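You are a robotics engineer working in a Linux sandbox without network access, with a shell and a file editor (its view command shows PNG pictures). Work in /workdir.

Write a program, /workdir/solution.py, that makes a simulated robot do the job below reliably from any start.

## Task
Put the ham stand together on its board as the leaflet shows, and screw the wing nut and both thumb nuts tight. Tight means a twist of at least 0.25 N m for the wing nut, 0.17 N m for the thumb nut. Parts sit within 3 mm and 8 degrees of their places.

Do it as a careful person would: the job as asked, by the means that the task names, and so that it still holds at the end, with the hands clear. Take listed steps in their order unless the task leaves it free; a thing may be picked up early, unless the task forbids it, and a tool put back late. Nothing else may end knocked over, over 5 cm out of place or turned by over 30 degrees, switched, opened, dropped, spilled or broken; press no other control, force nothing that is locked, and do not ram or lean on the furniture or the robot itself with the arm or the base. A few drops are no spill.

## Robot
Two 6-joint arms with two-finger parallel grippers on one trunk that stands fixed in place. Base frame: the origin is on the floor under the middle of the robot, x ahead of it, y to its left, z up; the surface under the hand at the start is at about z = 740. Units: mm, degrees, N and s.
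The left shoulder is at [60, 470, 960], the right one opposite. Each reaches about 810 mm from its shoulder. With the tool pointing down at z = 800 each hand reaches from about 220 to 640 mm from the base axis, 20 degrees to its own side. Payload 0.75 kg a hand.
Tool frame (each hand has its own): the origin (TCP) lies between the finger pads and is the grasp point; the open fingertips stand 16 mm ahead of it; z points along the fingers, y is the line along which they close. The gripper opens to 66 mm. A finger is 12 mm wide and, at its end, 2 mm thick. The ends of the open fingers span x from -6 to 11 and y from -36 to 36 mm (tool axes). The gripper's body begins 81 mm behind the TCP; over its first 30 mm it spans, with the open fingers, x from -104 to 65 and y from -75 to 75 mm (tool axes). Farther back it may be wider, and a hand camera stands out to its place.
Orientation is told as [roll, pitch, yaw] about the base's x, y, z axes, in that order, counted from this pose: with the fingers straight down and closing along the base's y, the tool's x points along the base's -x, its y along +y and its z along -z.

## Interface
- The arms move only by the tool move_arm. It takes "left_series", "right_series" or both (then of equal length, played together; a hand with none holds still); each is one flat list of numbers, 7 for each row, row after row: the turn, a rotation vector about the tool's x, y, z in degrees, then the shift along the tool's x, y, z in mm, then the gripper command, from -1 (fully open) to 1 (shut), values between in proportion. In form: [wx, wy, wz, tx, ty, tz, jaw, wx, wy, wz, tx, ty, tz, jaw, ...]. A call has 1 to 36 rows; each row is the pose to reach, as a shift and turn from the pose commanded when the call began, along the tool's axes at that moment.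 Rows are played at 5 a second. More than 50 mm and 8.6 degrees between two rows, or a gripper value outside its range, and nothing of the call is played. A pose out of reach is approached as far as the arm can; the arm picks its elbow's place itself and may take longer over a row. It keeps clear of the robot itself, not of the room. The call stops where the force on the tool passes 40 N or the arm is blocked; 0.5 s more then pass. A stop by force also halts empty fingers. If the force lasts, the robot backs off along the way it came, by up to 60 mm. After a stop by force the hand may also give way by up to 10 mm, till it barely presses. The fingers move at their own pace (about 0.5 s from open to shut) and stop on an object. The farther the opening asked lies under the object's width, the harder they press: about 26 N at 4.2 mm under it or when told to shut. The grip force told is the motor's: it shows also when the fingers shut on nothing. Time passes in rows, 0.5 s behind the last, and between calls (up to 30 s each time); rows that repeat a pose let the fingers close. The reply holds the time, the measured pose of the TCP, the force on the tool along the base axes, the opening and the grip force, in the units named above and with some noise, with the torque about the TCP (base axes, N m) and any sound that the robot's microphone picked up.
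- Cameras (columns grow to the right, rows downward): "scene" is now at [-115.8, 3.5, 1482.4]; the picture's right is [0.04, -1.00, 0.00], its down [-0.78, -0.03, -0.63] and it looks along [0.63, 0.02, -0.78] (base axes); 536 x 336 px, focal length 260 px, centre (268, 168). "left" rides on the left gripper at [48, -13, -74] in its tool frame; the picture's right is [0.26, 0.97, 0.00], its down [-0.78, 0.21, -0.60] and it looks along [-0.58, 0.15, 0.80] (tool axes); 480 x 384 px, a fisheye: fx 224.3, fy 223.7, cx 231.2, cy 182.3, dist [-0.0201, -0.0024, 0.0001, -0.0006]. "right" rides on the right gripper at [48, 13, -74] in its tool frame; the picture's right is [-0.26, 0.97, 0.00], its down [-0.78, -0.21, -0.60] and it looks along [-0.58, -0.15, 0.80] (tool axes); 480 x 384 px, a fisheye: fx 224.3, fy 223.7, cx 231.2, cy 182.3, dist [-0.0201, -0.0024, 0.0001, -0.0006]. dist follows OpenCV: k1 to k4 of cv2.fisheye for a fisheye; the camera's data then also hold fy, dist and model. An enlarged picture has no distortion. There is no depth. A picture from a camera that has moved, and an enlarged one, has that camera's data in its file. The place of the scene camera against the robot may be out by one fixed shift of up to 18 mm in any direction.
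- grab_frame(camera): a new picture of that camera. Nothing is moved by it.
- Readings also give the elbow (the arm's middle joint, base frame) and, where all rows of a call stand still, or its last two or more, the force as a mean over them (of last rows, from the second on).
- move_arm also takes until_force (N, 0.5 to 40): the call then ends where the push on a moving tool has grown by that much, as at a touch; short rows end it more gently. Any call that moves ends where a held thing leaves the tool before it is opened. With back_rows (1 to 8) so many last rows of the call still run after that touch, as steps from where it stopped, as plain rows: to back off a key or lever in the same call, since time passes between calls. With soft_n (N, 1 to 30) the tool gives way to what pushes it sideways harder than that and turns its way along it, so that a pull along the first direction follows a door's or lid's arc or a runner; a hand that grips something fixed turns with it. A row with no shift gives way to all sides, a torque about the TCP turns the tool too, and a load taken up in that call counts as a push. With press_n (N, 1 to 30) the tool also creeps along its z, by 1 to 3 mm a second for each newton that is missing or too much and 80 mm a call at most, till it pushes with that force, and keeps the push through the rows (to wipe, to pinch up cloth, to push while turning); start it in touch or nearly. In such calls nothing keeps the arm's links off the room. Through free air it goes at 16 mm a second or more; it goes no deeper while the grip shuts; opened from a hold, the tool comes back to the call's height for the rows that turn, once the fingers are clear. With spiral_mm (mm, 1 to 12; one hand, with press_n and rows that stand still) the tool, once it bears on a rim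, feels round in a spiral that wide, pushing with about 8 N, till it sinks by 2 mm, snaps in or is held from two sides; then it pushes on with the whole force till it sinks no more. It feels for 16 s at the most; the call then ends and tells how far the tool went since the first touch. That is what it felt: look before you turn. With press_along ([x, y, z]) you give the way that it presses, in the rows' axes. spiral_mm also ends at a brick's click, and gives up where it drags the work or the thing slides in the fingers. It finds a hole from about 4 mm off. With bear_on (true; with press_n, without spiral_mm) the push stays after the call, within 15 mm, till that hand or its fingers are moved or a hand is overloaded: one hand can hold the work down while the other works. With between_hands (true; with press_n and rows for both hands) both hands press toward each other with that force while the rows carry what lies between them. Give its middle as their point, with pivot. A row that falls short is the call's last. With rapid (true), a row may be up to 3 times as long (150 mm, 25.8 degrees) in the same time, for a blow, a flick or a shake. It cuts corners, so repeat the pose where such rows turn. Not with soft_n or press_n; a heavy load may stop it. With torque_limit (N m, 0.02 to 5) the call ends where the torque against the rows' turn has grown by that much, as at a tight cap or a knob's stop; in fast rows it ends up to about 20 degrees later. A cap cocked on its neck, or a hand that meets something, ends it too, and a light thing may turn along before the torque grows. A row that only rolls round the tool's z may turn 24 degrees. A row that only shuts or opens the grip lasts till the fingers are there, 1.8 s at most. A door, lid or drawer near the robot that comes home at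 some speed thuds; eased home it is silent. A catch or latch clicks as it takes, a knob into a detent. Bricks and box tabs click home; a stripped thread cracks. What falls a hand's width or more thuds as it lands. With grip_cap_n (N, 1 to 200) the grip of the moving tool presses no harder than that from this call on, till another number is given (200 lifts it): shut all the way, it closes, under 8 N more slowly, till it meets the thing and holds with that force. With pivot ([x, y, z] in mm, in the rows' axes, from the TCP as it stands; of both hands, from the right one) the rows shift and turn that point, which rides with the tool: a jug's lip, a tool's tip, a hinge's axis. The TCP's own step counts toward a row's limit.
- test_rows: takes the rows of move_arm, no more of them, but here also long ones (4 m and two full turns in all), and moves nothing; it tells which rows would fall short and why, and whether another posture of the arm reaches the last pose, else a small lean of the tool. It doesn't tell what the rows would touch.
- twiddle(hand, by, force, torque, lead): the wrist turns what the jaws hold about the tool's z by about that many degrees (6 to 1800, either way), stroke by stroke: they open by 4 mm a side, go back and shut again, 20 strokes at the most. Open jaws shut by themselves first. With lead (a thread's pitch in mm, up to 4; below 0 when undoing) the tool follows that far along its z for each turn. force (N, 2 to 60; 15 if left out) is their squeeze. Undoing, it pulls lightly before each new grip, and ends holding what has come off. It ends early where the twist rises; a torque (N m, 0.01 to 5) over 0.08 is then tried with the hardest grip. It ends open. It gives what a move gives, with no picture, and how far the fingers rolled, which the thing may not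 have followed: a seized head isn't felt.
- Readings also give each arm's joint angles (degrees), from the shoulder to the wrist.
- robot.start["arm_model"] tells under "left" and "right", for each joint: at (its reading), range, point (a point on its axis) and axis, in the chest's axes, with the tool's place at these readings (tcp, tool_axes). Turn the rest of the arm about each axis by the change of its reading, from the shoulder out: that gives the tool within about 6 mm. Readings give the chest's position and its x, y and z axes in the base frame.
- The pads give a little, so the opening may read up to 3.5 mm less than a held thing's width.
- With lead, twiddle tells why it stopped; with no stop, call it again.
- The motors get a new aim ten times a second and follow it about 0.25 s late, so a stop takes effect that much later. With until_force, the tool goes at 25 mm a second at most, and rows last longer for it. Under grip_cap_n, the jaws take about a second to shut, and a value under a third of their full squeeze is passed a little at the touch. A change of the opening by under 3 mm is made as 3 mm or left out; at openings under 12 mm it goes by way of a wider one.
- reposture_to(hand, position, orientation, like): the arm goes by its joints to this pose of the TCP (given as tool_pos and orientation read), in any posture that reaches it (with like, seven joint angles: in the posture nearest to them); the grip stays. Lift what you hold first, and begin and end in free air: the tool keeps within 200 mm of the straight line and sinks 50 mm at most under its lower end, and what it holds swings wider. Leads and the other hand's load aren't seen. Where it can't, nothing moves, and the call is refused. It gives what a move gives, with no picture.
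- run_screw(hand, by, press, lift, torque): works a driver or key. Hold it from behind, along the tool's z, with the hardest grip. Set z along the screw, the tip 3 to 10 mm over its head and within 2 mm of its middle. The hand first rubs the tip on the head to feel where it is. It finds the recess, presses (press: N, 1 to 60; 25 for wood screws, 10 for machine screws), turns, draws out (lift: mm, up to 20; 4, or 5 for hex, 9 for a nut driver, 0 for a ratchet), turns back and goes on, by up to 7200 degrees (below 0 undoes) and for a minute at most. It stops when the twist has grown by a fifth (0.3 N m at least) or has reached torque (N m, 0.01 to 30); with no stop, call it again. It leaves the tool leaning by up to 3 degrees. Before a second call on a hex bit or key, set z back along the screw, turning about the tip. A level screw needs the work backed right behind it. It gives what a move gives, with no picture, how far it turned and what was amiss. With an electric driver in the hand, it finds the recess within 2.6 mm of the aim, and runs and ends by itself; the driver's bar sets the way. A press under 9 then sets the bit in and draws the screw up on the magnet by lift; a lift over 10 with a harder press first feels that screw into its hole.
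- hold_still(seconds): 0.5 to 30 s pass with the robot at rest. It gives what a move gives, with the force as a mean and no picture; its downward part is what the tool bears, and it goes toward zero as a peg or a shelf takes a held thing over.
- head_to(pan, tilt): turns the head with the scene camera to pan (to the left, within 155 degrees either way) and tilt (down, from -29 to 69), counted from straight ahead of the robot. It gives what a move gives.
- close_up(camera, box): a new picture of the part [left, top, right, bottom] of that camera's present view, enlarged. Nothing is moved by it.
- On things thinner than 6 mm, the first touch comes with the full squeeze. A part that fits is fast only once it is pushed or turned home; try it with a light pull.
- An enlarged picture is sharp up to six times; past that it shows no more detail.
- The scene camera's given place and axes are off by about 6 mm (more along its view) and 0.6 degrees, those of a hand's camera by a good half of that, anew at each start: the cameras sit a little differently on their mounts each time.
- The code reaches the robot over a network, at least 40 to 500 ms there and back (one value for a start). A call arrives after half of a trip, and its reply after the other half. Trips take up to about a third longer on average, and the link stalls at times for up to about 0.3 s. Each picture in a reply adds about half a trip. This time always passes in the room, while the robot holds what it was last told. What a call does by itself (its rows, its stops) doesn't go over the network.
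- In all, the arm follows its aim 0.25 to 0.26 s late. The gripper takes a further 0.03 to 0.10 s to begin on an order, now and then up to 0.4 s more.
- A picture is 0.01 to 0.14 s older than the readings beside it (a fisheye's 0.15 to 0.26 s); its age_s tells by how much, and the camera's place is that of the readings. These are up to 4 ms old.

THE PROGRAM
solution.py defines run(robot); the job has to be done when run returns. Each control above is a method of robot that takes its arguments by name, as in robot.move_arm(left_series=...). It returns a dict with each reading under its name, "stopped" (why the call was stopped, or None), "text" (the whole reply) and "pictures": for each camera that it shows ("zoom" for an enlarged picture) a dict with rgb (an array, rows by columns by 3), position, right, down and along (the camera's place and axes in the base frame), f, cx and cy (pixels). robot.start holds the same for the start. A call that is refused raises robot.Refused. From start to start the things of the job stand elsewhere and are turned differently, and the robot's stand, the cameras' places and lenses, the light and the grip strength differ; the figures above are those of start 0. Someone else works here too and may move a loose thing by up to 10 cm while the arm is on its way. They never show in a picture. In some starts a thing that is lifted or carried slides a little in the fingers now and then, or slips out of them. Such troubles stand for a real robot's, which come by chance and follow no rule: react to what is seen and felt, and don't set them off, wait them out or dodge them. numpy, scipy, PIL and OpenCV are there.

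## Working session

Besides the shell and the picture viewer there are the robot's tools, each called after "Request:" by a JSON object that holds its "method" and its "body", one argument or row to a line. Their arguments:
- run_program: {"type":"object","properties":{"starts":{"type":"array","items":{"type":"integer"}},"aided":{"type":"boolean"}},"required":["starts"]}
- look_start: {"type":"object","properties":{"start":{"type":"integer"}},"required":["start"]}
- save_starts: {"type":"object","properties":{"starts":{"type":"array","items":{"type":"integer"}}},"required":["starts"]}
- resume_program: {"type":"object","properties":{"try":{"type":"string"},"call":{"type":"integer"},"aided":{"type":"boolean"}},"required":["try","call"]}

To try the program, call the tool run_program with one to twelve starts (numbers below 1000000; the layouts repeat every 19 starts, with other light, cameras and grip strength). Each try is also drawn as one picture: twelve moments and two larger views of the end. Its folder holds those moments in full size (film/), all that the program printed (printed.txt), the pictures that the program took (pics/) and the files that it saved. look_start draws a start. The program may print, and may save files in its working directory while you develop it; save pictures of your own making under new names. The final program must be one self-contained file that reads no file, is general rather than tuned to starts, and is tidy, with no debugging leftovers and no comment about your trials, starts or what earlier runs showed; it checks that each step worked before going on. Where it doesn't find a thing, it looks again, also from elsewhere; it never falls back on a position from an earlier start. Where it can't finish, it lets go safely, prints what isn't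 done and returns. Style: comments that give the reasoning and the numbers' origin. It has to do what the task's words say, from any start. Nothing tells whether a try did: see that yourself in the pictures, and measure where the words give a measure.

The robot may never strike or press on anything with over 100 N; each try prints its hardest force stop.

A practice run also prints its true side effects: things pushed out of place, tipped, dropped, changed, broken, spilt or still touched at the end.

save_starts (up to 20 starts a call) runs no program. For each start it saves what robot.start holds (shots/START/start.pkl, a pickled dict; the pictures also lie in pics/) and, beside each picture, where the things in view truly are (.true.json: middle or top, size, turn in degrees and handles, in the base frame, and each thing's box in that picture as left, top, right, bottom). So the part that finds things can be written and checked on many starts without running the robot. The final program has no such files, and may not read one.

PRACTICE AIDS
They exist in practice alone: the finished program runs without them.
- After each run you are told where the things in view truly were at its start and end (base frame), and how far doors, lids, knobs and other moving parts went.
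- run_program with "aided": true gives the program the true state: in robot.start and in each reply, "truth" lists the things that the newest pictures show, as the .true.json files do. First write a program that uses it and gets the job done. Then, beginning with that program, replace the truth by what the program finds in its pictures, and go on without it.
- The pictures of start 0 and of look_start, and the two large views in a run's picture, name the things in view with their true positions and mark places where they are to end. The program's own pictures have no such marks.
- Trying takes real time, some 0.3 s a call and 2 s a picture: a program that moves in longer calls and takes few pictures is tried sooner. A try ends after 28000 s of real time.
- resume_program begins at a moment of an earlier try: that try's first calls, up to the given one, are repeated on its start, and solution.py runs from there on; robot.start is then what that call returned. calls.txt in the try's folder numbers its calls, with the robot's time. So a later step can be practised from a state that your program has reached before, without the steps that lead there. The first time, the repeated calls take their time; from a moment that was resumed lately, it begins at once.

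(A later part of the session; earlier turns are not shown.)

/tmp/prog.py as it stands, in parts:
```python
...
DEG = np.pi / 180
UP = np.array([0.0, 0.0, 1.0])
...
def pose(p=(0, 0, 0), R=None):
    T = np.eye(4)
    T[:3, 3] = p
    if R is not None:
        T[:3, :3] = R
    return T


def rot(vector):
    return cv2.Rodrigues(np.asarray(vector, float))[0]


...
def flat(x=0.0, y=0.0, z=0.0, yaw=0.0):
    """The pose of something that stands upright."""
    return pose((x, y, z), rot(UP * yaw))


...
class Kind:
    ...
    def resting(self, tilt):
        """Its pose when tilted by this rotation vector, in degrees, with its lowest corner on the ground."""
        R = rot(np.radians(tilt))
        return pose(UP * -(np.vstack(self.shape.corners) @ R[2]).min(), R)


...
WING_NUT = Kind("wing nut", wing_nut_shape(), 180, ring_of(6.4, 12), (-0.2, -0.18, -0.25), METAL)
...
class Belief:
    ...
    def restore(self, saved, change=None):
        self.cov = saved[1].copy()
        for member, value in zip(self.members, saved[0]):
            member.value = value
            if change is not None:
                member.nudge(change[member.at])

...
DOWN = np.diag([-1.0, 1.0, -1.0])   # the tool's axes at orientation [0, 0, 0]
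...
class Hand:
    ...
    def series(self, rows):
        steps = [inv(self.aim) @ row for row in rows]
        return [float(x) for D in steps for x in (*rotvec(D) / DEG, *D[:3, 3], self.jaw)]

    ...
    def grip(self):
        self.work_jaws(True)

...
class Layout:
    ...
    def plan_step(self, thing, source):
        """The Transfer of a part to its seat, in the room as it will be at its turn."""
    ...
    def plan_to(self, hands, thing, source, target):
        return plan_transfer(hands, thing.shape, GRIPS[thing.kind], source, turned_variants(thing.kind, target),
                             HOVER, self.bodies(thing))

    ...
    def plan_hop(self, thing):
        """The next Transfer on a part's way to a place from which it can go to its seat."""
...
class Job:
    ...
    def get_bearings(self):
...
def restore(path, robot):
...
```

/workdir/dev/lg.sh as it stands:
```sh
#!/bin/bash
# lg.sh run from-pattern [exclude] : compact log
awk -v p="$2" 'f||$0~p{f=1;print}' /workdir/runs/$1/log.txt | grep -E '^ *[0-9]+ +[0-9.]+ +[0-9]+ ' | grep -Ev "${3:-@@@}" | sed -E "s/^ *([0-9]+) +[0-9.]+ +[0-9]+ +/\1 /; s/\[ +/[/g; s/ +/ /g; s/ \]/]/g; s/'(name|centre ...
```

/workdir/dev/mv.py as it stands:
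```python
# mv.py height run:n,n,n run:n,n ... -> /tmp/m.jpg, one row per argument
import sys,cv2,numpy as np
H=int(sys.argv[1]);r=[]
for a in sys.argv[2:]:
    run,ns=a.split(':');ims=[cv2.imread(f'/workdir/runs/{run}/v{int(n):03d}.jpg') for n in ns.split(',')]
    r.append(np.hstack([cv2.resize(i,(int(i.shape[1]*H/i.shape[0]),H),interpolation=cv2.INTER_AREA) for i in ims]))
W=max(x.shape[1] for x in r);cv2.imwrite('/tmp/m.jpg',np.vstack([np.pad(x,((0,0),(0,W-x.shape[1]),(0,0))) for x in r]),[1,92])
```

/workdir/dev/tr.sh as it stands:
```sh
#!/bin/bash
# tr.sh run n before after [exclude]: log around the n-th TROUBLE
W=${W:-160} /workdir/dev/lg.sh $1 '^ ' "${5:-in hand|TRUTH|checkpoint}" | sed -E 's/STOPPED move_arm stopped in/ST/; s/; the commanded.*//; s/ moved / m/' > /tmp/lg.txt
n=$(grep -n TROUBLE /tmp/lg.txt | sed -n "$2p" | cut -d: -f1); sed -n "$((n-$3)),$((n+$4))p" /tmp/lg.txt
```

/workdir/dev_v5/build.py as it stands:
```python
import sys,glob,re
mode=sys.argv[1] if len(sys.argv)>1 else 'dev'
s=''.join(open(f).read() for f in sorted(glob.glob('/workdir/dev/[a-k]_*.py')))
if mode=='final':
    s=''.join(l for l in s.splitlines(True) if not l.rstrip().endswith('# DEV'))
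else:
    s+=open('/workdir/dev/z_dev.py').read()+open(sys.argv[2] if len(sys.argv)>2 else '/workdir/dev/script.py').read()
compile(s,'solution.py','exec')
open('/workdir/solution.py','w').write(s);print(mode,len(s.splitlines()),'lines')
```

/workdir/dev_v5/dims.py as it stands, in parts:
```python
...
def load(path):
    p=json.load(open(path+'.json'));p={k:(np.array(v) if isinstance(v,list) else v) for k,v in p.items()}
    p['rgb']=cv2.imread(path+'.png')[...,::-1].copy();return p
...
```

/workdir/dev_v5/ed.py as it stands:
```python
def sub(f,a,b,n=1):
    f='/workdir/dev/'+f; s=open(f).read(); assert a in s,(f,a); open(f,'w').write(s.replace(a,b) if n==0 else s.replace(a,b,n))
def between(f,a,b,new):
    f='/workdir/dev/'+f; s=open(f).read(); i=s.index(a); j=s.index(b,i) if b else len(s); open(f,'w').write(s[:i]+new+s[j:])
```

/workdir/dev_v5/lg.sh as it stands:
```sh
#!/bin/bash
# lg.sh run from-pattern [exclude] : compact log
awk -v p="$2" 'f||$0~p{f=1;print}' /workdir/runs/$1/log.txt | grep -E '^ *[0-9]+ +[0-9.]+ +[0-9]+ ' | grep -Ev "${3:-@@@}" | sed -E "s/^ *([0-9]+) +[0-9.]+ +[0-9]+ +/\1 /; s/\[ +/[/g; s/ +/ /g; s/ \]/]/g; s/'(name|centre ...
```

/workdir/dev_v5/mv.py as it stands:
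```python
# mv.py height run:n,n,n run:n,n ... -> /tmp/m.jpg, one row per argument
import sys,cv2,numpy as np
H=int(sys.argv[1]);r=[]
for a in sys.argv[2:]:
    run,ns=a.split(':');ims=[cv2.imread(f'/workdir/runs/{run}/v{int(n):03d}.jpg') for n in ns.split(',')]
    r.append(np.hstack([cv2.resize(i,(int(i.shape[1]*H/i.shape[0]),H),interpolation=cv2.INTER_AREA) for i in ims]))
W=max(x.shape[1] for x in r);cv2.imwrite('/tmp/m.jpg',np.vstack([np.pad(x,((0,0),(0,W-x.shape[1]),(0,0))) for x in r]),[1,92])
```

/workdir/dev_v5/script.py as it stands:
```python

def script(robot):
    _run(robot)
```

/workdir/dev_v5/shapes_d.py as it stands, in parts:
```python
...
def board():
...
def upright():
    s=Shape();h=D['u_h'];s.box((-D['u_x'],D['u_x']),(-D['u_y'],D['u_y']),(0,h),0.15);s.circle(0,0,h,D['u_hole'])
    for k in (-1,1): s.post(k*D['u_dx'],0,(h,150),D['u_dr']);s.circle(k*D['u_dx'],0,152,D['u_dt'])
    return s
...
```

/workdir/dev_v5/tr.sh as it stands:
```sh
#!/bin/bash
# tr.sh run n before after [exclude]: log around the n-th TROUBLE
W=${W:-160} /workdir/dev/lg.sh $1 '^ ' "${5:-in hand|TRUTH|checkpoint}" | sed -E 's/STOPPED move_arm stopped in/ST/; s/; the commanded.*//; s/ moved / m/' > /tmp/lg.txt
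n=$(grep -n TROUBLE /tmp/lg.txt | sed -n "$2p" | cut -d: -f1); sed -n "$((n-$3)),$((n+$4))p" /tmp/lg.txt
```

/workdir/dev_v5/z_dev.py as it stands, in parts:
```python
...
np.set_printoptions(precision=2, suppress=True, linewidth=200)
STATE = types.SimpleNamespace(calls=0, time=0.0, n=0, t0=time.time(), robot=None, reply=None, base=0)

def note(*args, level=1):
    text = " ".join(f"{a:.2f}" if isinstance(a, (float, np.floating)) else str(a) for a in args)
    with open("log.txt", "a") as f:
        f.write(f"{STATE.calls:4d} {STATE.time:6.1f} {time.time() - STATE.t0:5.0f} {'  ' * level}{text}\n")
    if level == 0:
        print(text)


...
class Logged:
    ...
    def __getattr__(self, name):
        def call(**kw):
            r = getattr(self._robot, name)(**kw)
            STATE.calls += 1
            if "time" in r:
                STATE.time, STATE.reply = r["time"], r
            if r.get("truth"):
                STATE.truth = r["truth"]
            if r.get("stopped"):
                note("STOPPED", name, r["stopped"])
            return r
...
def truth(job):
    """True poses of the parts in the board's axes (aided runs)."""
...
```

```bash
cd /workdir; W=175 dev/lg.sh 029_start47 'down thumb' 'TRUTH|checkpoint|in hand|arrive' | sed -E 's/STOPPED move_arm stopped in/ST/; s/; the commanded.*//; s/ moved / m/; s/\(left hand\): //' | grep -v ' v[0-9]* scene' | head -90 | cut -c1-175
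```

```text
581 down thumb nut [0.05 0.35 7.29] [-1. 0.49 -0.01] 7.60
584 touch 6.23 0.88
585 v292 left 0.98 thumb nut:89:0.98 m[0.6 0.62]
585 v293 left 0.91 board:53:0.97 dish:41:0.89 arm:62:0.92 yoke:166:0.90 clamp bar:104:0.92 m[0.61 0.05]
586 down thumb nut [0.29 1.27 8.05] [-1.25 0.7 -0.42] 6.40
589 touch 13.00 7.48
590 v295 left 0.98 thumb nut:89:0.98 m[0.59 0.89]
590 v296 left 0.88 board:54:0.95 dish:46:0.88 arm:60:0.88 yoke:156:0.84 clamp bar:103:0.89 m[0.79 0.11]
591 down thumb nut [-0.4 2.01 8.23] [-1.83 1.64 -0.72] 8.30
592 roll 180 q5 61.21 at [385.41 92.16 1030.24] F [-2.6, 3.3, -1.2] M [-0.04, 0.18, 0.11] w 22.40 20.00
596 v298 left 0.85 board:81:0.94 cradle:165:0.82 arm:68:0.80 yoke:135:0.78 clamp bar:116:0.80 thumb nut:145:0.95 m[1.05 0.14]
596 v299 left 0.96 thumb nut:145:0.96 m[0.51 0.49]
597 fitted thumb nut [-0.25 0.07 5.7] [2.08 1.13 179.66]
598 travel left [387. 95. 1050.] via 1 18
601 v303 left 0.85 board:83:0.88 dish:94:0.78 upright:23:0.87 arm:123:0.76 wing nut:21:0.65 yoke:121:0.88 clamp bar:127:0.92 thumb nut:120:0.90 m[0.99 0.1]
604 wound [-0.03 0.16 7.84] yoke -2.15 hand [0.53 -0.4 0.78] 0
607 v304 left 0.87 board:67:0.96 dish:69:0.86 upright:15:0.97 arm:81:0.75 yoke:145:0.81 clamp bar:128:0.89 thumb nut:103:0.98 m[0.27 0.05]
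607 wound [-0.06 0.24 7.63] yoke -2.50 hand [0.47 -1.66 0.39] 0
610 roll 238 q5 118.81 at [384.07 89.46 1021.93] F [1.2, -1.5, 1.1] M [-0.08, 0.04, 0.13] w 22.20 20.00
611 wound [0. -0. 6.98] yoke -2.50 hand [6.38 1.16 1.22] -237
612 roll -237 q5 -116.47 at [387.43 96.26 1020.51] F [2.9, -3.3, -0.2] M [-0.07, -0.02, -0.11] w 44.20 0.10
613 v305 left 0.78 board:62:0.75 dish:65:0.86 arm:82:0.43 yoke:141:0.75 clamp bar:124:0.88 thumb nut:101:0.92 m[8.25 0.63]
613 wound [-0.13 0.12 7.42] yoke -4.39 hand [-2.89 8.17 2.14] -2
616 v306 left 0.79 board:68:0.77 dish:69:0.90 upright:23:0.62 arm:84:0.50 yoke:150:0.78 clamp bar:121:0.90 thumb nut:102:0.90 m[0.49 0.14]
616 wound [-0.17 0.17 7.38] yoke -4.49 hand [0.39 -1.39 1.28] 0
619 roll 238 q5 118.97 at [392.88 86.61 1021.24] F [7.7, -9.7, 6] M [0.01, 0.15, 0.13] w 24.20 19.80
620 wound [0. -0. 6.73] yoke -4.49 hand [5.28 -2.07 1.76] -237
621 roll -237 q5 -116.92 at [386.41 93.63 1024.25] F [-3.1, 0.9, 0.7] M [0.13, 0.1, -0.05] w 42.70 0.10
622 v307 left 0.38 board:66:0.69 dish:73:0.77 upright:13:0.43 arm:93:0.21 wing nut:9:0.65 yoke:116:0.39 clamp bar:121:0.17 thumb nut:107:0.29 m[6.64 0.56]
622 v308 left 0.53 board:72:0.79 dish:73:0.79 arm:85:0.89 wing nut:47:0.63 yoke:121:0.50 clamp bar:147:0.17 thumb nut:74:0.33 m[6.8 4.69]
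622 TROUBLE the thumb nut is out of sight ['tighten', 'wind_back']
625 travel left [250. 560. 1100.] via 0 18
638 travel left [396. 93. 1050.] via 0 18
640 v315 left 0.76 board:75:0.80 dish:86:0.83 upright:25:0.61 arm:116:0.53 wing nut:19:0.31 yoke:127:0.85 clamp bar:127:0.93 thumb nut:120:0.72 m[1.29 0.24]
644 wound [-0.07 0.08 4.78] yoke 0.55 hand [0.87 0.07 -0.04] 0
647 v316 left 0.85 board:71:0.85 dish:75:0.89 upright:19:0.67 arm:93:0.82 wing nut:19:0.55 yoke:154:0.84 clamp bar:117:0.87 thumb nut:109:0.90 m[1.58 0.33]
647 wound [-0.06 0.13 5.] yoke 0.93 hand [0.05 -0.59 0.3] 0
650 roll 238 q5 119.10 at [392.53 86.93 1022.13] F [7.4, -10.3, 6.7] M [0.05, 0.17, 0.07] w 22.40 20.10
651 wound [0. -0. 4.34] yoke 0.93 hand [5.76 2.95 2.48] -237
652 roll -237 q5 -116.70 at [393.7 92.6 1022.55] F [0.4, -0.8, -0.7] M [-0.01, 0.08, -0.08] w 44.40 0.00
653 v317 left 0.87 board:70:0.85 dish:76:0.88 upright:15:1.00 arm:99:0.89 wing nut:13:0.85 yoke:146:0.81 clamp bar:115:0.91 thumb nut:112:0.89 m[1.9 0.58]
653 wound [-0.04 0.14 5.64] yoke -2.76 hand [-2.63 2.3 0.45] -1
656 v318 left 0.87 board:71:0.87 dish:72:0.88 arm:91:0.83 wing nut:22:0.82 yoke:154:0.86 clamp bar:118:0.87 thumb nut:105:0.91 m[1.64 0.27]
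656 wound [-0.08 0.22 5.79] yoke -2.85 hand [-0.25 -0.11 0.84] 0
659 roll 238 q5 118.98 at [392.87 84.64 1021.19] F [1.5, -3.7, -0.1] M [-0.13, -0.06, 0.07] w 23.50 20.00
660 wound [0. -0. 5.13] yoke -2.85 hand [5.31 1.1 1.52] -237
661 roll -237 q5 -116.90 at [395.11 96.71 1023.13] F [-7.1, 8.3, 4.6] M [0.15, -0.11, 0.07] w 42.90 0.10
662 v319 left 0.38 board:55:0.36 dish:67:0.66 upright:10:0.53 arm:86:0.39 wing nut:11:0.28 yoke:110:0.53 clamp bar:122:0.25 thumb nut:104:0.17 m[8.79 0.86]
662 v320 left 0.40 board:59:0.56 dish:67:0.67 upright:12:0.34 arm:88:0.36 wing nut:10:0.29 yoke:106:0.59 clamp bar:122:0.23 thumb nut:102:0.17 m[6.92 1.13]
662 TROUBLE the thumb nut is out of sight ['tighten', 'wind_back']
665 travel left [250. 560. 1100.] via 0 18
678 travel left [396. 92. 1050.] via 0 18
680 v327 left 0.83 board:83:0.84 dish:91:0.79 upright:13:0.75 arm:129:0.83 wing nut:35:0.86 yoke:131:0.88 clamp bar:120:0.91 thumb nut:121:0.69 m[1.08 0.19]
684 wound [-0.02 0.04 3.47] yoke 0.20 hand [1.09 -0.1 0.99] 0
687 v328 left 0.85 board:73:0.87 dish:77:0.88 upright:23:0.64 arm:98:0.85 wing nut:22:0.83 yoke:152:0.85 clamp bar:118:0.86 thumb nut:110:0.88 m[0.86 0.14]
687 wound [-0.01 0.1 3.7] yoke 0.08 hand [0.09 0.01 0.21] 0
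689 roll 238 q5 119.04 at [392.51 86.25 1022.47] F [10, -11.5, 5.3] M [0.09, -0.06, 0.13] w 22.70 20.30
690 wound [0. -0. 3.04] yoke 0.08 hand [6.4 2.5 0.17] -237
691 roll -237 q5 -116.46 at [395.68 91.05 1021.64] F [6.2, -7.2, 2.7] M [0.08, 0.01, -0.08] w 43.60 0.10
692 v329 left 0.86 board:72:0.83 dish:76:0.89 upright:20:0.67 arm:99:0.82 wing nut:10:0.71 yoke:153:0.85 clamp bar:116:0.88 thumb nut:114:0.95 m[1.29 0.19]
692 wound [-0.07 0.14 4.24] yoke -4.25 hand [-2.79 0.63 1.37] -2
695 v330 left 0.86 board:71:0.86 dish:73:0.89 upright:21:0.87 arm:88:0.81 wing nut:16:0.79 yoke:160:0.81 clamp bar:117:0.88 thumb nut:107:0.96 m[0.29 0.08]
695 wound [-0.09 0.21 4.43] yoke -4.37 hand [0.2 -1.12 1.34] 0
697 roll 238 q5 119.05 at [392.46 83.8 1021.06] F [4.6, -6, 2] M [0, 0.01, 0.12] w 22.40 20.00
698 wound [0. -0. 3.77] yoke -4.37 hand [5.72 0.88 1.79] -237
699 roll -237 q5 -116.67 at [393.32 87.86 1020.61] F [4.2, -5, 0.7] M [0.1, 0.02, -0.1] w 44.40 0.10
700 v331 left 0.88 board:71:0.89 dish:74:0.87 upright:15:0.89 arm:93:0.90 wing nut:20:0.76 yoke:160:0.81 clamp bar:115:0.90 thumb nut:107:0.95 m[1.1 0.15]
700 wound [-0.08 0.12 4.03] yoke -5.35 hand [0.36 2.26 2.04] -1
703 v332 left 0.86 board:76:0.87 dish:77:0.85 upright:26:0.89 arm:100:0.82 wing nut:22:0.82 yoke:164:0.80 clamp bar:113:0.90 thumb nut:110:0.96 m[0.52 0.15]
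703 wound [-0.11 0.2 4.11] yoke -5.34 hand [0.49 0.56 -0.59] 0
705 roll 238 q5 119.22 at [393.94 83.7 1022.86] F [5.6, -7, 2.8] M [-0.02, -0.03, 0.13] w 23.50 19.70
706 wound [0. -0. 3.45] yoke -5.34 hand [4.78 -0.17 0.79] -237
707 roll -237 q5 -116.99 at [392.94 86.28 1020.39] F [5.3, -6.6, 1] M [0.01, 0.08, -0.11] w 43.60 0.00
708 v333 left 0.86 board:75:0.91 dish:76:0.85 upright:18:0.98 arm:99:0.86 wing nut:17:0.82 yoke:163:0.78 clamp bar:113:0.90 thumb nut:107:0.92 m[1.12 0.16]
708 wound [-0.08 0.12 3.27] yoke -5.14 hand [1.88 1.83 2.28] -1
711 v334 left 0.87 board:75:0.89 dish:75:0.87 upright:25:0.85 arm:99:0.85 wing nut:17:0.75 yoke:163:0.84 clamp bar:116:0.89 thumb nut:107:0.96 m[0.57 0.1]
711 wound [-0.1 0.2 3.39] yoke -5.13 hand [0.06 0.31 0.81] 0
713 roll 238 q5 119.22 at [392.64 83.8 1021.81] F [2.6, -4.2, -0.1] M [-0.03, -0.14, 0.11] w 24.20 19.60
714 wound [0. -0. 2.73] yoke -5.13 hand [5.45 1.78 0.72] -237
715 roll -237 q5 -116.59 at [394.31 87.37 1022.59] F [3.3, -4.4, 0.8] M [0.09, 0.03, -0.06] w 44.00 0.00
716 v335 left 0.87 board:71:0.89 dish:74:0.84 upright:21:0.99 arm:101:0.86 wing nut:14:0.79 yoke:164:0.79 clamp bar:115:0.89 thumb nut:110:0.95 m[1.49 0.14]
716 wound [-0.08 0.13 2.78] yoke -4.78 hand [0.5 1.23 -0.01] -1
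718 ST row 26 the torque grew by the amount asked
718 roll 237 q5 74.44 at [394.1 84.01 1022.87] F [-3.4, 3.4, -5] M [-0.12, -0.11, -0.05] w 23.30 19.80
720 wound [0. -0. 2.25] yoke -4.78 hand [5.5 -1.39 -0.72] -192
721 roll -192 q5 -117.10 at [393.41 86.19 1018.81] F [3.3, -2.9, -0.3] M [0.01, -0.01, -0.09] w 44.20 0.20
722 v336 left 0.85 board:72:0.88 dish:74:0.86 upright:18:0.79 arm:98:0.85 wing nut:19:0.83 yoke:163:0.81 clamp bar:112:0.87 thumb nut:108:0.90 m[0.64 0.11]
722 wound [-0.07 0.11 2.02] yoke -4.82 hand [1.91 1.34 4.04] -1
726 v337 left 0.87 board:79:0.91 dish:80:0.85 upright:11:0.82 arm:104:0.82 wing nut:17:0.80 yoke:163:0.82 clamp bar:112:0.89 thumb nut:113:0.94 m[0.15 0.04]
726 wound [-0.09 0.19 2.2] yoke -4.59 hand [0.03 -1.22 -0.46] 0
```

```bash
cd /workdir; W=175 dev/lg.sh 029_start47 'ST.*torque grew' 'TRUTH|checkpoint|in hand|arrive' | awk '$1>=726' | sed -E 's/STOPPED move_arm stopped in/ST/; s/; the commanded.*//; s/ moved / m/; s/\(left hand\): //' | grep -v ' v[0-9]* scene' | head -14 | cut -c1-175; echo; dev/tr.sh 029_start47 1 7 12 'TRUTH|checkpoint|arrive| v[0-9]+ scene'; echo; for k in 1 2 3; do dev/tr.sh 029_start69 $k 7 0; echo; done
```

```text
726 v337 left 0.87 board:79:0.91 dish:80:0.85 upright:11:0.82 arm:104:0.82 wing nut:17:0.80 yoke:163:0.82 clamp bar:112:0.89 thumb nut:113:0.94 m[0.15 0.04]
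726 wound [-0.09 0.19 2.2] yoke -4.59 hand [0.03 -1.22 -0.46] 0
728 ST row 6 the torque grew by the amount asked
728 roll 90 q5 -106.38 at [395.57 87.41 1023.68] F [-0.1, -0.4, -0.7] M [-0.01, -0.01, 0.01] w 22.40 19.90
732 v338 left 0.85 board:67:0.88 dish:44:0.39 upright:13:0.62 arm:105:0.93 yoke:137:0.78 clamp bar:118:0.98 thumb nut:151:0.92 m[1.06 0.1]
732 v339 left 0.92 thumb nut:153:0.92 m[0.53 0.1]
732 tight thumb nut 3.20 [-0.08 0.23 3.64] yoke -5.18
732 TROUBLE the thumb nut binds above its seat ['tighten']
732 travel left [250. 560. 1100.] via 0 18
734 report cradle 0.83 [-0.71 0.64 0.] 0.12
735 report dish 0.95 [-0.75 0.8 2.4] 0.24
736 report upright 0.88 [0.34 0.17 -0.] 0.48
737 report arm 0.97 [-0.17 0.24 0.11] 0.39
738 report wing nut 0.83 [-0.01 0.21 0.11] 25.23

167 travel left [414. 371. 820.] via 1 18
169 v95 left 0.99 arm:192:0.99 m[0.78 0.16]
171 v96 left 0.96 arm:193:0.96 m[0.22 0.06]
174 v97 left 0.95 arm:169:0.95 m[0.21 0.04]
174 grasp arm miss [-0.14 -0.95 -0.02] 0.48
175 width 39.60 of 40 20.00
176 ST row 7 (left hand): the held thing left the tool
176 TROUBLE stopped in row 7 (left hand): the held thing left the tool
180 travel left [250. 560. 1100.] via 0 18
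196 find arm 0.95
196 found arm True [410. 375. 746.]
197 fetch arm left lean 0 w 40 cost 2.60 [410. 375. 746.] to [347. 163. 909.]
197 travel left [410. 371. 820.] via 0 18
199 v110 left 0.97 arm:195:0.97 m[0.34 0.11]
201 v111 left 0.97 arm:194:0.97 m[0.2 0.05]
203 v112 left 0.96 arm:173:0.96 m[0.29 0.04]
203 grasp arm miss [0.02 1.12 -0.82] 0.20
204 width 39.60 of 40 20.60
206 v113 left 0.93 arm:149:0.93 m[0.26 0.25]
206 in hand [3.2 0. 17.3] 39.60

366 arrive right [-0.4 -0. 10.6] 0.16 2.60
367 v189 right 0.78 clamp bar:216:0.78 m[0.31 0.41]
368 arrive right [0.8 1.2 11.1] 0.22 3.10
369 arrive right [-0.3 -0.7 11.7] 0.26 2.70
370 arrive right [-0.9 0.7 11.4] 0.12 1.70
370 grasp clamp bar miss [0.92 0.07 11.42] 0.12
371 width 0.00 of 20 21.50
371 TROUBLE the grip on the clamp bar failed ['fetch', 'take', 'close_in']

409 arrive right [-0.8 -0.4 11.2] 0.55 2.20
410 v210 right 0.78 clamp bar:216:0.78 m[0.18 0.42]
411 arrive right [-0.1 0.2 12.2] 0.29 2.30
412 arrive right [-0.1 0. 12.2] 0.16 3.30
413 arrive right [-0.6 0.3 11.9] 0.10 3.20
413 grasp clamp bar miss [0.49 0.43 11.92] 0.10
414 width 0.00 of 20 24.50
414 TROUBLE the grip on the clamp bar failed ['fetch', 'take', 'close_in']

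779 arrive left [-0.3 0.7 -0.8] 0.25 2.10
780 v373 left 0.98 thumb nut:304:0.98 m[0.52 0.05]
781 arrive left [0.2 0.4 -0.4] 0.35 2.70
782 v374 left 0.98 thumb nut:305:0.98 m[0.22 0.02]
782 grasp thumb nut miss [0.48 -0.42 0.04] 0.34
783 width 23.70 of 24 30.80
784 ST row 7 (left hand): the held thing left the tool
784 TROUBLE stopped in row 7 (left hand): the held thing left the tool
```

```bash
cd /workdir; python3 dev/mv.py 620 029_start47:337,339,319
```

```text
(no output)
```

View /tmp/m.jpg

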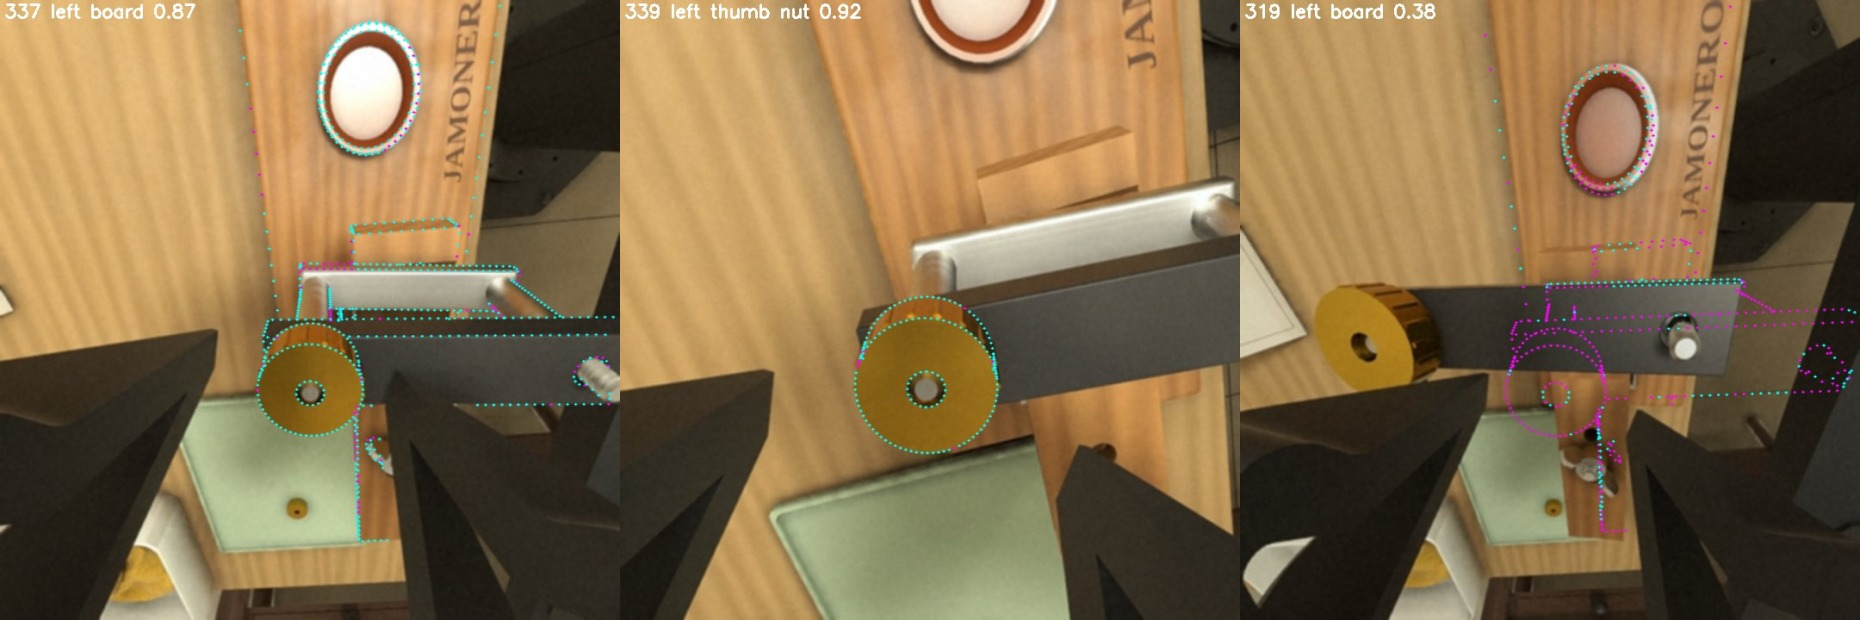

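```bash
cd /workdir
grep -h "wing nut" runs/029_start59/log.txt | cut -c1-150; grep -h "of 58" runs/029*/log.txt | cut -c20-60 | tr '\n' ' '; echo; grep -h "of 24" runs/029*/log.txt | cut -c24-44 | tr '\n' ' '; echo; grep -h "fetch clamp" runs/029_start69/log.txt | cut -c1-130; cat dev/t13.py dev/off.py
```

```text
  11   13.2    46     find wing nut 0.61
  11   13.2    46     found wing nut True [575. 429. 750.]
 218  397.2   620   TROUBLE no hand can take the wing nut to its place []
 235  409.2   641       v146 scene 0.16 wing nut:49:0.16 moved [0.16 0.74]
 235  409.2   641       v147 scene 0.29 wing nut:53:0.29 moved [10.82  5.2 ]
 237  409.2   648     find wing nut 0.65
 237  409.2   648     found wing nut True [580. 342. 744.]
 238  409.2   654   TROUBLE no hand can take the wing nut to its place []
 253  425.6   669       v157 scene 0.67 wing nut:48:0.67 moved [0.72 2.35]
 253  425.6   670       v158 scene 0.69 wing nut:49:0.69 moved [1.03 2.17]
 256  425.6   674   TROUBLE no hand can take the wing nut to its place []
   width 54.90 of 58 28.40    width 55.00 of 58 22.60    width 55.20 of 58 25.10    width 56.80 of 58 33.00    width 55.00 of 58 19.90    width 54.90 of 58 32.80    width 56.30 of 58 33.30    width 55.00 of 58 31.20 
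idth 22.30 of 24 25.0 idth 23.60 of 24 25.0 idth 22.30 of 24 24.8 idth 22.30 of 24 25.2 idth 22.20 of 24 32.8 idth 23.80 of 24 33.2 idth 22.00 of 24 32.4 ntered clamp bar [ 0. idth 22.00 of 24 33.4 idth 23.60 of 24 33.3 idth 24.00 of 24 19.5 idth 24.00 of 24 20.0 idth 24.00 of 24 19.9 idth 24.00 of 24 19.4 ntered clamp bar [-0. idth 23.80 of 24 19.8 idth 23.50 of 24 30.7 idth 23.50 of 24 30.9 idth 23.80 of 24 31.3 idth 22.20 of 24 30.6 ntered clamp bar [-0. idth 23.40 of 24 31.0 idth 23.70 of 24 30.8 idth 23.30 of 24 30.9 
 350  590.8   956   fetch clamp bar right lean 0 w 20 cost 5.10 [ 237. -242.  740.] to [296.  16. 770.]
 393  655.8  1027   fetch clamp bar right lean 0 w 20 cost 5.20 [ 246. -242.  740.] to [295.  15. 770.]
 436  720.6  1100   fetch clamp bar right lean 0 w 20 cost 6.30 [ 249. -242.  739.] to [295.  15. 770.]
 467  784.7  1173   fetch clamp bar left lean 0 w 20 cost 3.50 [297.  16. 770.] to [400. 390. 746.]
 601 1112.6  1637   fetch clamp bar left lean 0 w 20 cost 2.60 [400. 388. 746.] to [319. 157. 991.]
# dry run of Job.advance over the layouts
from off import *
import time
np.set_printoptions(precision=0,suppress=True,linewidth=200)
class R: pass
def desc(t): return f"{t.hand.side[0]}{t.grip.lean}w{t.grip.width}{'n' if t.grip.opening==t.grip.width+8 and t.grip.width<58 else ''}c{t.cost:.0f}"
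def make(n):
    Ts,C,P=pickle.load(open(f'/tmp/found{n}.pkl','rb'));robot=R();robot.start=pickle.load(open(f'/workdir/shots/{n}/start.pkl','rb'))
    prog.Eyes.__init__=lambda *a:None
    job=Job(robot);cam=Frame(job.belief,C,spread(1,1,.1,.1));v=View(P,cam);tb=job.table
    for t,T in zip(tb.things,Ts): t.value=T;t.found=True
    tb.board.value[2,3]=TABLE_Z
    tb.map_ground(v,tb.tints(v))
    for h in job.hands: h.take_reading(pose((250,560*h.sign,1100),DOWN))
    return job,v
def dry(n,shake=0):
    job,v=make(n);tb,L=job.table,job.layout;out=[];t0=time.time();rng=np.random.default_rng(shake)
    def follow(h,way): h.take_reading(chain(h.shoulder,way[-1])[-1])
    Hand.follow=follow
    def lift(h,d): h.take_reading(shifted(h.T,UP*d)); out.append('^') if d==45 else 0
    Hand.lift=lift
    def fetch(thing,tr):
        h,g=tr.hand,tr.grip;out.append(f"{thing.name[:3]}:{desc(tr)}"+('' if tr.to_seat else f'{tr.target[:3,3]}'))
        job.park(job.other(h));h.opening=h.width=g.opening;h.transfer=tr
        job.travel(h,shifted(thing.T@g.pose,UP*(g.rise+LOOK_HEIGHT)));h.take_reading(shifted(thing.T@g.pose,UP*35))
        thing.put(inv(g.pose),np.zeros(6),h);h.held=thing;h.width=g.width;h.shut=True;job.ready.discard(thing)
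        if tr.to_seat: thing.turn(-yaw_of(inv(L.seat_pose(thing,planned=True))@tr.target))
    def let(h,T,parent=None):
        th=h.held;h.held=None;h.take_reading(shifted(T@inv(th.value),UP*(h.transfer.grip.rise+15)));th.put(inv(parent.T)@T if parent else T,np.zeros(6),parent);h.opening=h.width=h.transfer.grip.opening;h.shut=False
    def set_down(h):
        job.travel(h,shifted(h.transfer.target,UP*35)@inv(h.held.value));let(h,shifted(h.transfer.target,rng.normal(0,2,3)*(1,1,0)*bool(shake)))
    def fit(h):
        th=h.held;job.bring(h);let(h,L.seat_pose(th),L.seats[th].base);job.stand.append(th)
        if th.kind in THREADS:
            T=job.turning_pose(h,th);m=min(joint_margin(joint_angles(h.shoulder,shifted(T,UP*z))) for z in(0,25))/DEG
            if m<8: out.append(f'MARGIN{m:.0f}')
    def drag():
        d=L.plan_drag()
        if not d: raise Trouble('drag NONE')
        g=L.way.pop(0);out.append('drag:'+'+'.join(map(desc,d))+f'{g[:2,3]}{yaw_of(g)/DEG:.0f}')
        for tr in d:
            tr.hand.opening=tr.hand.width=tr.grip.opening;job.travel(tr.hand,shifted(tb.board.T@tr.grip.pose,UP*(tr.grip.rise+LOOK_HEIGHT)))
        tb.board.value=g@(flat(*rng.normal(0,3,2),0,rng.normal(0,.7*DEG)) if shake else np.eye(4))
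        for tr in d: tr.hand.take_reading(shifted(tb.board.T@tr.grip.pose,UP*35))
    job.fetch,job.set_down,job.fit,job.drag_board,job.watch=fetch,set_down,fit,drag,lambda h:0
    L.plan_board();job.oriented=True
    try:
        for _ in range(60):
            if len(job.stand)==10: break
            job.advance()
        else: out.append('LOOP')
    except Trouble as e: out.append(f'TROUBLE {e}')
    print(n,f'{time.time()-t0:.0f}s',*out,flush=True)
    return job,v
if __name__=='__main__':
    for n in sys.argv[2:]: dry(int(n),int(sys.argv[1]))
# offline access to the built program
import os,sys,pickle
os.environ['OMP_NUM_THREADS']=os.environ['OPENBLAS_NUM_THREADS']='1'
import glob
src=''.join(open(f).read() for f in sorted(glob.glob('/workdir/dev/[a-k]_*.py')))+open('/workdir/dev/z_dev.py').read()
open('/tmp/prog.py','w').write(src); sys.path.insert(0,'/tmp')
import prog
prog.note=lambda *a,**k:None
from prog import *
```

```bash
cd /workdir/dev; cat > t20.py <<'EOF'
from off import *
job=restore('/workdir/runs/029_start59/ck_s5.pkl',None);tb,L=job.table,job.layout
w=tb.wing_nut;h=job.hands[0]
for tilt in (15,25):
  T=flat(582+10,337,740,174*DEG)
  print('tray',tb.trays[0].T[:3,3],tb.trays[1].T[:3,3],'board',tb.board.T[:3,3]);break
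print([ (c.min(0),c.max(0)) for c in tb.clutter[0].shape.corners if c[:,1].min()>100 and c[:,1].min()<500])
EOF
python3 t20.py; cd ..; python3 dev/mv.py 400 029_start59:146,147,157,158
```

```text
tray [ 472.   -376.23  740.05] [466.9  363.04 739.94] board [349.82  14.   740.1 ]
[(array([612., 370., 740.]), array([770., 425., 822.])), (array([612., 410., 740.]), array([770., 465., 822.])), (array([627., 450., 740.]), array([785., 500., 822.]))]
```

View /tmp/m.jpg

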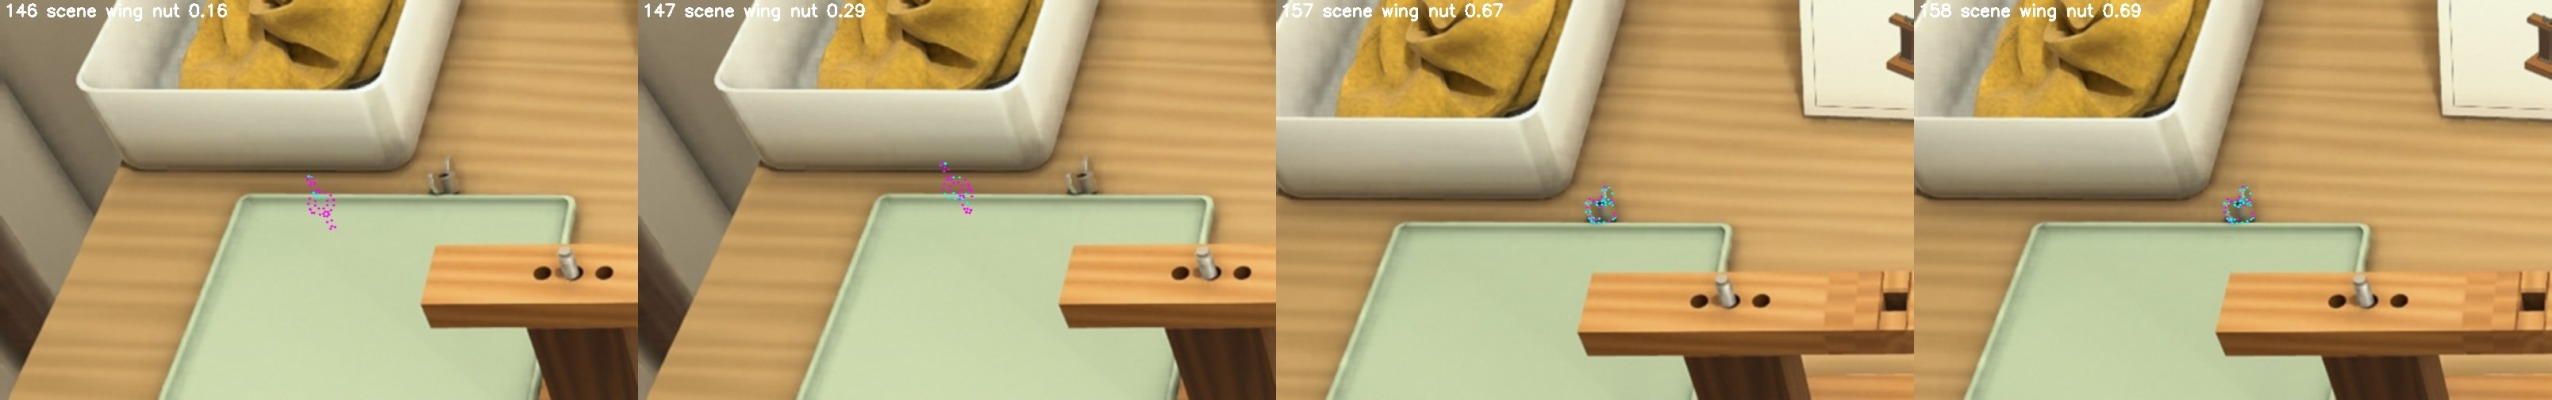

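```bash
cd /workdir/dev; cat > t20.py <<'EOF'
from off import *
job=restore('/workdir/runs/029_start59/ck_s5.pkl',None);tb,L=job.table,job.layout
w=tb.wing_nut;h=job.hands[0]
for yaw in (174,160,190):
 for tilt in (-25,-18,-10,0,10):
  for dz in (0,-2):
    T=flat(582,342,740+dz,yaw*DEG)@WING_NUT.resting((0,tilt,0)); w.value=T
    s=L.plan_step(w,T); p=L.plan_to([h],w,T,T)
    hop=L.plan_hop(w) if dz==0 else None
    print(yaw,tilt,dz,T[:3,3].round(),'step',s and (s.grip.width,round(s.cost,1)),'self',p and (p.grip.width,p.grip.lean,round(p.cost,1)),'hop',hop and (round(hop.cost,1),hop.target[:3,3]),flush=True)
EOF
timeout 500 python3 t20.py
```

```text
174 -25 0 [582. 342. 744.] step None self (17, -24, np.float64(12.6)) hop None
174 -25 -2 [582. 342. 742.] step None self (17, -24, np.float64(13.6)) hop None
174 -18 0 [582. 342. 743.] step None self (17, -24, np.float64(7.3)) hop (np.float64(8.1), array([505., 345., 746.]))
174 -18 -2 [582. 342. 741.] step None self (17, -24, np.float64(9.1)) hop None
174 -10 0 [582. 342. 741.] step (41, np.float64(9.6)) self (17, -24, np.float64(7.9)) hop (np.float64(7.5), array([505., 345., 746.]))
174 -10 -2 [582. 342. 739.] step None self (17, -24, np.float64(9.0)) hop None
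174 0 0 [582. 342. 740.] step (17, np.float64(6.4)) self (17, -12, np.float64(8.8)) hop (np.float64(6.5), array([505., 390., 746.]))
174 0 -2 [582. 342. 738.] step (17, np.float64(7.6)) self (17, -12, np.float64(9.6)) hop None
174 10 0 [582. 342. 741.] step (17, np.float64(5.5)) self (17, 0, np.float64(7.2)) hop (np.float64(5.6), array([505., 390., 746.]))
174 10 -2 [582. 342. 739.] step (17, np.float64(7.3)) self (17, 0, np.float64(9.8)) hop None
160 -25 0 [582. 342. 744.] step None self None hop None
160 -25 -2 [582. 342. 742.] step None self None hop None
160 -18 0 [582. 342. 743.] step None self None hop None
160 -18 -2 [582. 342. 741.] step None self None hop None
160 -10 0 [582. 342. 741.] step (41, np.float64(8.8)) self (17, -24, np.float64(10.7)) hop (np.float64(8.8), array([505., 390., 746.]))
160 -10 -2 [582. 342. 739.] step (17, np.float64(13.0)) self (17, -24, np.float64(14.5)) hop None
160 0 0 [582. 342. 740.] step None self (17, -12, np.float64(12.4)) hop (np.float64(9.3), array([505., 345., 746.]))
160 0 -2 [582. 342. 738.] step None self (17, 12, np.float64(21.2)) hop None
160 10 0 [582. 342. 741.] step (17, np.float64(10.9)) self (17, 12, np.float64(13.4)) hop (np.float64(9.4), array([505., 345., 746.]))
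160 10 -2 [582. 342. 739.] step (17, np.float64(11.5)) self (17, 0, np.float64(15.5)) hop None
190 -25 0 [582. 342. 744.] step None self (17, 36, np.float64(7.4)) hop (np.float64(7.2), array([505., 345., 746.]))
190 -25 -2 [582. 342. 742.] step None self (17, 36, np.float64(8.5)) hop None
190 -18 0 [582. 342. 743.] step None self (17, 36, np.float64(6.5)) hop (np.float64(7.0), array([505., 345., 746.]))
190 -18 -2 [582. 342. 741.] step None self (17, 36, np.float64(7.7)) hop None
190 -10 0 [582. 342. 741.] step None self (17, -12, np.float64(7.4)) hop (np.float64(6.7), array([505., 345., 746.]))
190 -10 -2 [582. 342. 739.] step None self (17, 24, np.float64(8.3)) hop None
190 0 0 [582. 342. 740.] step (17, np.float64(6.2)) self (17, 0, np.float64(8.5)) hop (np.float64(6.3), array([505., 390., 746.]))
190 0 -2 [582. 342. 738.] step (17, np.float64(7.3)) self (17, 0, np.float64(9.8)) hop None
190 10 0 [582. 342. 741.] step (17, np.float64(6.4)) self (17, 0, np.float64(8.1)) hop (np.float64(6.4), array([505., 390., 746.]))
190 10 -2 [582. 342. 739.] step (17, np.float64(7.7)) self (17, 0, np.float64(10.5)) hop None
```

```bash
cd /workdir; W=150 dev/lg.sh 029_start69 '^ ' 'TRUTH|checkpoint|in hand' | awk '$1>=436 && $1<=452' | sed 's/ moved / m/'; python3 - <<'EOF'
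import json,glob,pickle
rows=[]
for n in range(19):
    for f in glob.glob(f'/workdir/shots/{n}/pics/*scene*.true.json'):
        d=json.load(open(f)); d=d if isinstance(d,list) else d.get('things',d)
        for t in d:
            c=t.get('middle') or t.get('centre')
            if c and c[0]<290 and c[2]<830 and abs(c[1])<700 and any(k in t['name'] for k in('nut','bar','cradle','dish','arm','yoke','upright')): rows.append((c[0],n,t['name'],c,t.get('turn',t.get('yaw'))))
for r in sorted(rows): print(r[1:])
EOF
```

```text
436 v223 left 0.76 board:92:0.93 dish:17:0.82 upright:155:0.72 arm:231:0.84 wing nut:171:0.60 m[0.98 0.13]
436 v224 left 0.60 wing nut:171:0.60 m[0.05 0.13]
436 v225 left 0.60 wing nut:171:0.60 m[0.49 0.56]
436 v226 left 0.60 wing nut:171:0.60 m[0.64 0.59]
436 fetch clamp bar right lean 0 w 20 cost 6.30 [249. -242. 739.] to [295. 15. 770.]
436 travel left [250. 560. 1100.] via 0 18
437 travel right [249. -239. 805.] via 0 18
439 v227 right 0.91 clamp bar:219:0.91 m[0.58 0.26]
440 arrive right [-0.3 -0.4 -1.1] 0.31 3.20
441 v228 right 0.79 clamp bar:213:0.79 m[0.25 0.5]
442 arrive right [0.8 -0.3 6.1] 0.37 3.50
443 arrive right [-1. 0.7 7.3] 0.37 3.10
444 arrive right [0. -0.2 7.] 0.35 3.70
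445 v229 right 0.79 clamp bar:213:0.79 m[0.31 0.34]
446 arrive right [-0.1 -0.8 5.4] 0.37 2.30
447 arrive right [-0.3 -0.5 5.3] 0.33 2.60
448 arrive right [1.1 -0.4 4.7] 0.20 2.30
449 v230 right 0.82 clamp bar:213:0.82 m[0.27 0.23]
450 arrive right [-0.2 0.4 6.2] 0.23 3.10
451 arrive right [0.3 0.3 6.2] 0.24 3.30
452 arrive right [0.2 0. 6.2] 0.46 3.20
(12, 'clamp bar', [239.0, -242.0, 746.0], -90.0)
(1, 'thumb nut', [255.0, -372.0, 746.0], -147.0)
(18, 'thumb nut', [270.0, -324.0, 752.0], 161.0)
(6, 'thumb nut', [274.0, -373.0, 752.0], -64.0)
(10, 'clamp bar', [274.0, -290.0, 746.0], 52.0)
(11, 'thumb nut', [274.0, -258.0, 746.0], -158.0)
(13, 'thumb nut', [275.0, -298.0, 746.0], 142.0)
(17, 'clamp bar', [275.0, -381.0, 746.0], -84.0)
(18, 'thumb nut', [285.0, -382.0, 752.0], -95.0)
```

```bash
cd /workdir/dev; python3 - <<'EOF'
from ed import *
sub('z_dev.py','''            STATE.calls += 1
''','''            STATE.calls += 1
            if STATE.tape is not None:
                keep = dict(r)
                keep["pictures"] = {k: dict(p, rgb=cv2.imencode(".png", p["rgb"])[1]) for k, p in (r.get("pictures") or {}).items()} if name in ("close_up", "grab_frame") else {}
                pickle.dump((name, kw, keep), STATE.tape); STATE.tape.flush()
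''')
sub('z_dev.py','reply=None, base=0)','reply=None, base=0, tape=None)')
sub('z_dev.py','''def script(robot):''','''def tape(robot):
    STATE.tape = open("tape.pkl", "wb")
    pickle.dump(dict(robot.start), STATE.tape)


def script(robot):''')
EOF
cat > x3.py <<'EOF'


def script(robot):
    tape(robot)
    job = Job(robot)
    job.get_bearings()
    truth(job)
    if abs(robot.start["left_tool_pos"][0] * 10 % 3) < 1.5:
        hand = job.hands[1]
        for y in (-240, -120):
            for yaw, skew in ((90, 0), (-90, 0), (0, 0), (160, 0), (90, 10), (45, 0)):
                for z in (760, 770):
                    rows = [pose((x, y, z), rot((0, skew * DEG, 0)) @ rot(UP * yaw * DEG) @ DOWN) for x in range(300, 185, -5)]
                    r = robot.test_rows(right_series=hand.series(rows))
                    note("probe", y, yaw, skew, z, r["text"][:330].replace("\n", " "))
EOF
cat script.py; python3 build.py dev x3.py
```

```text
def script(robot):
    _run(robot)
dev 2432 linesTraceback (most recent call last):
  File "<stdin>", line 10, in <module>
  File "/workdir/dev/ed.py", line 2, in sub
    f='/workdir/dev/'+f; s=open(f).read(); assert a in s,(f,a); open(f,'w').write(s.replace(a,b) if n==0 else s.replace(a,b,n))
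                                                  ^^^^^^
AssertionError: ('/workdir/dev/z_dev.py', 'def script(robot):')
```

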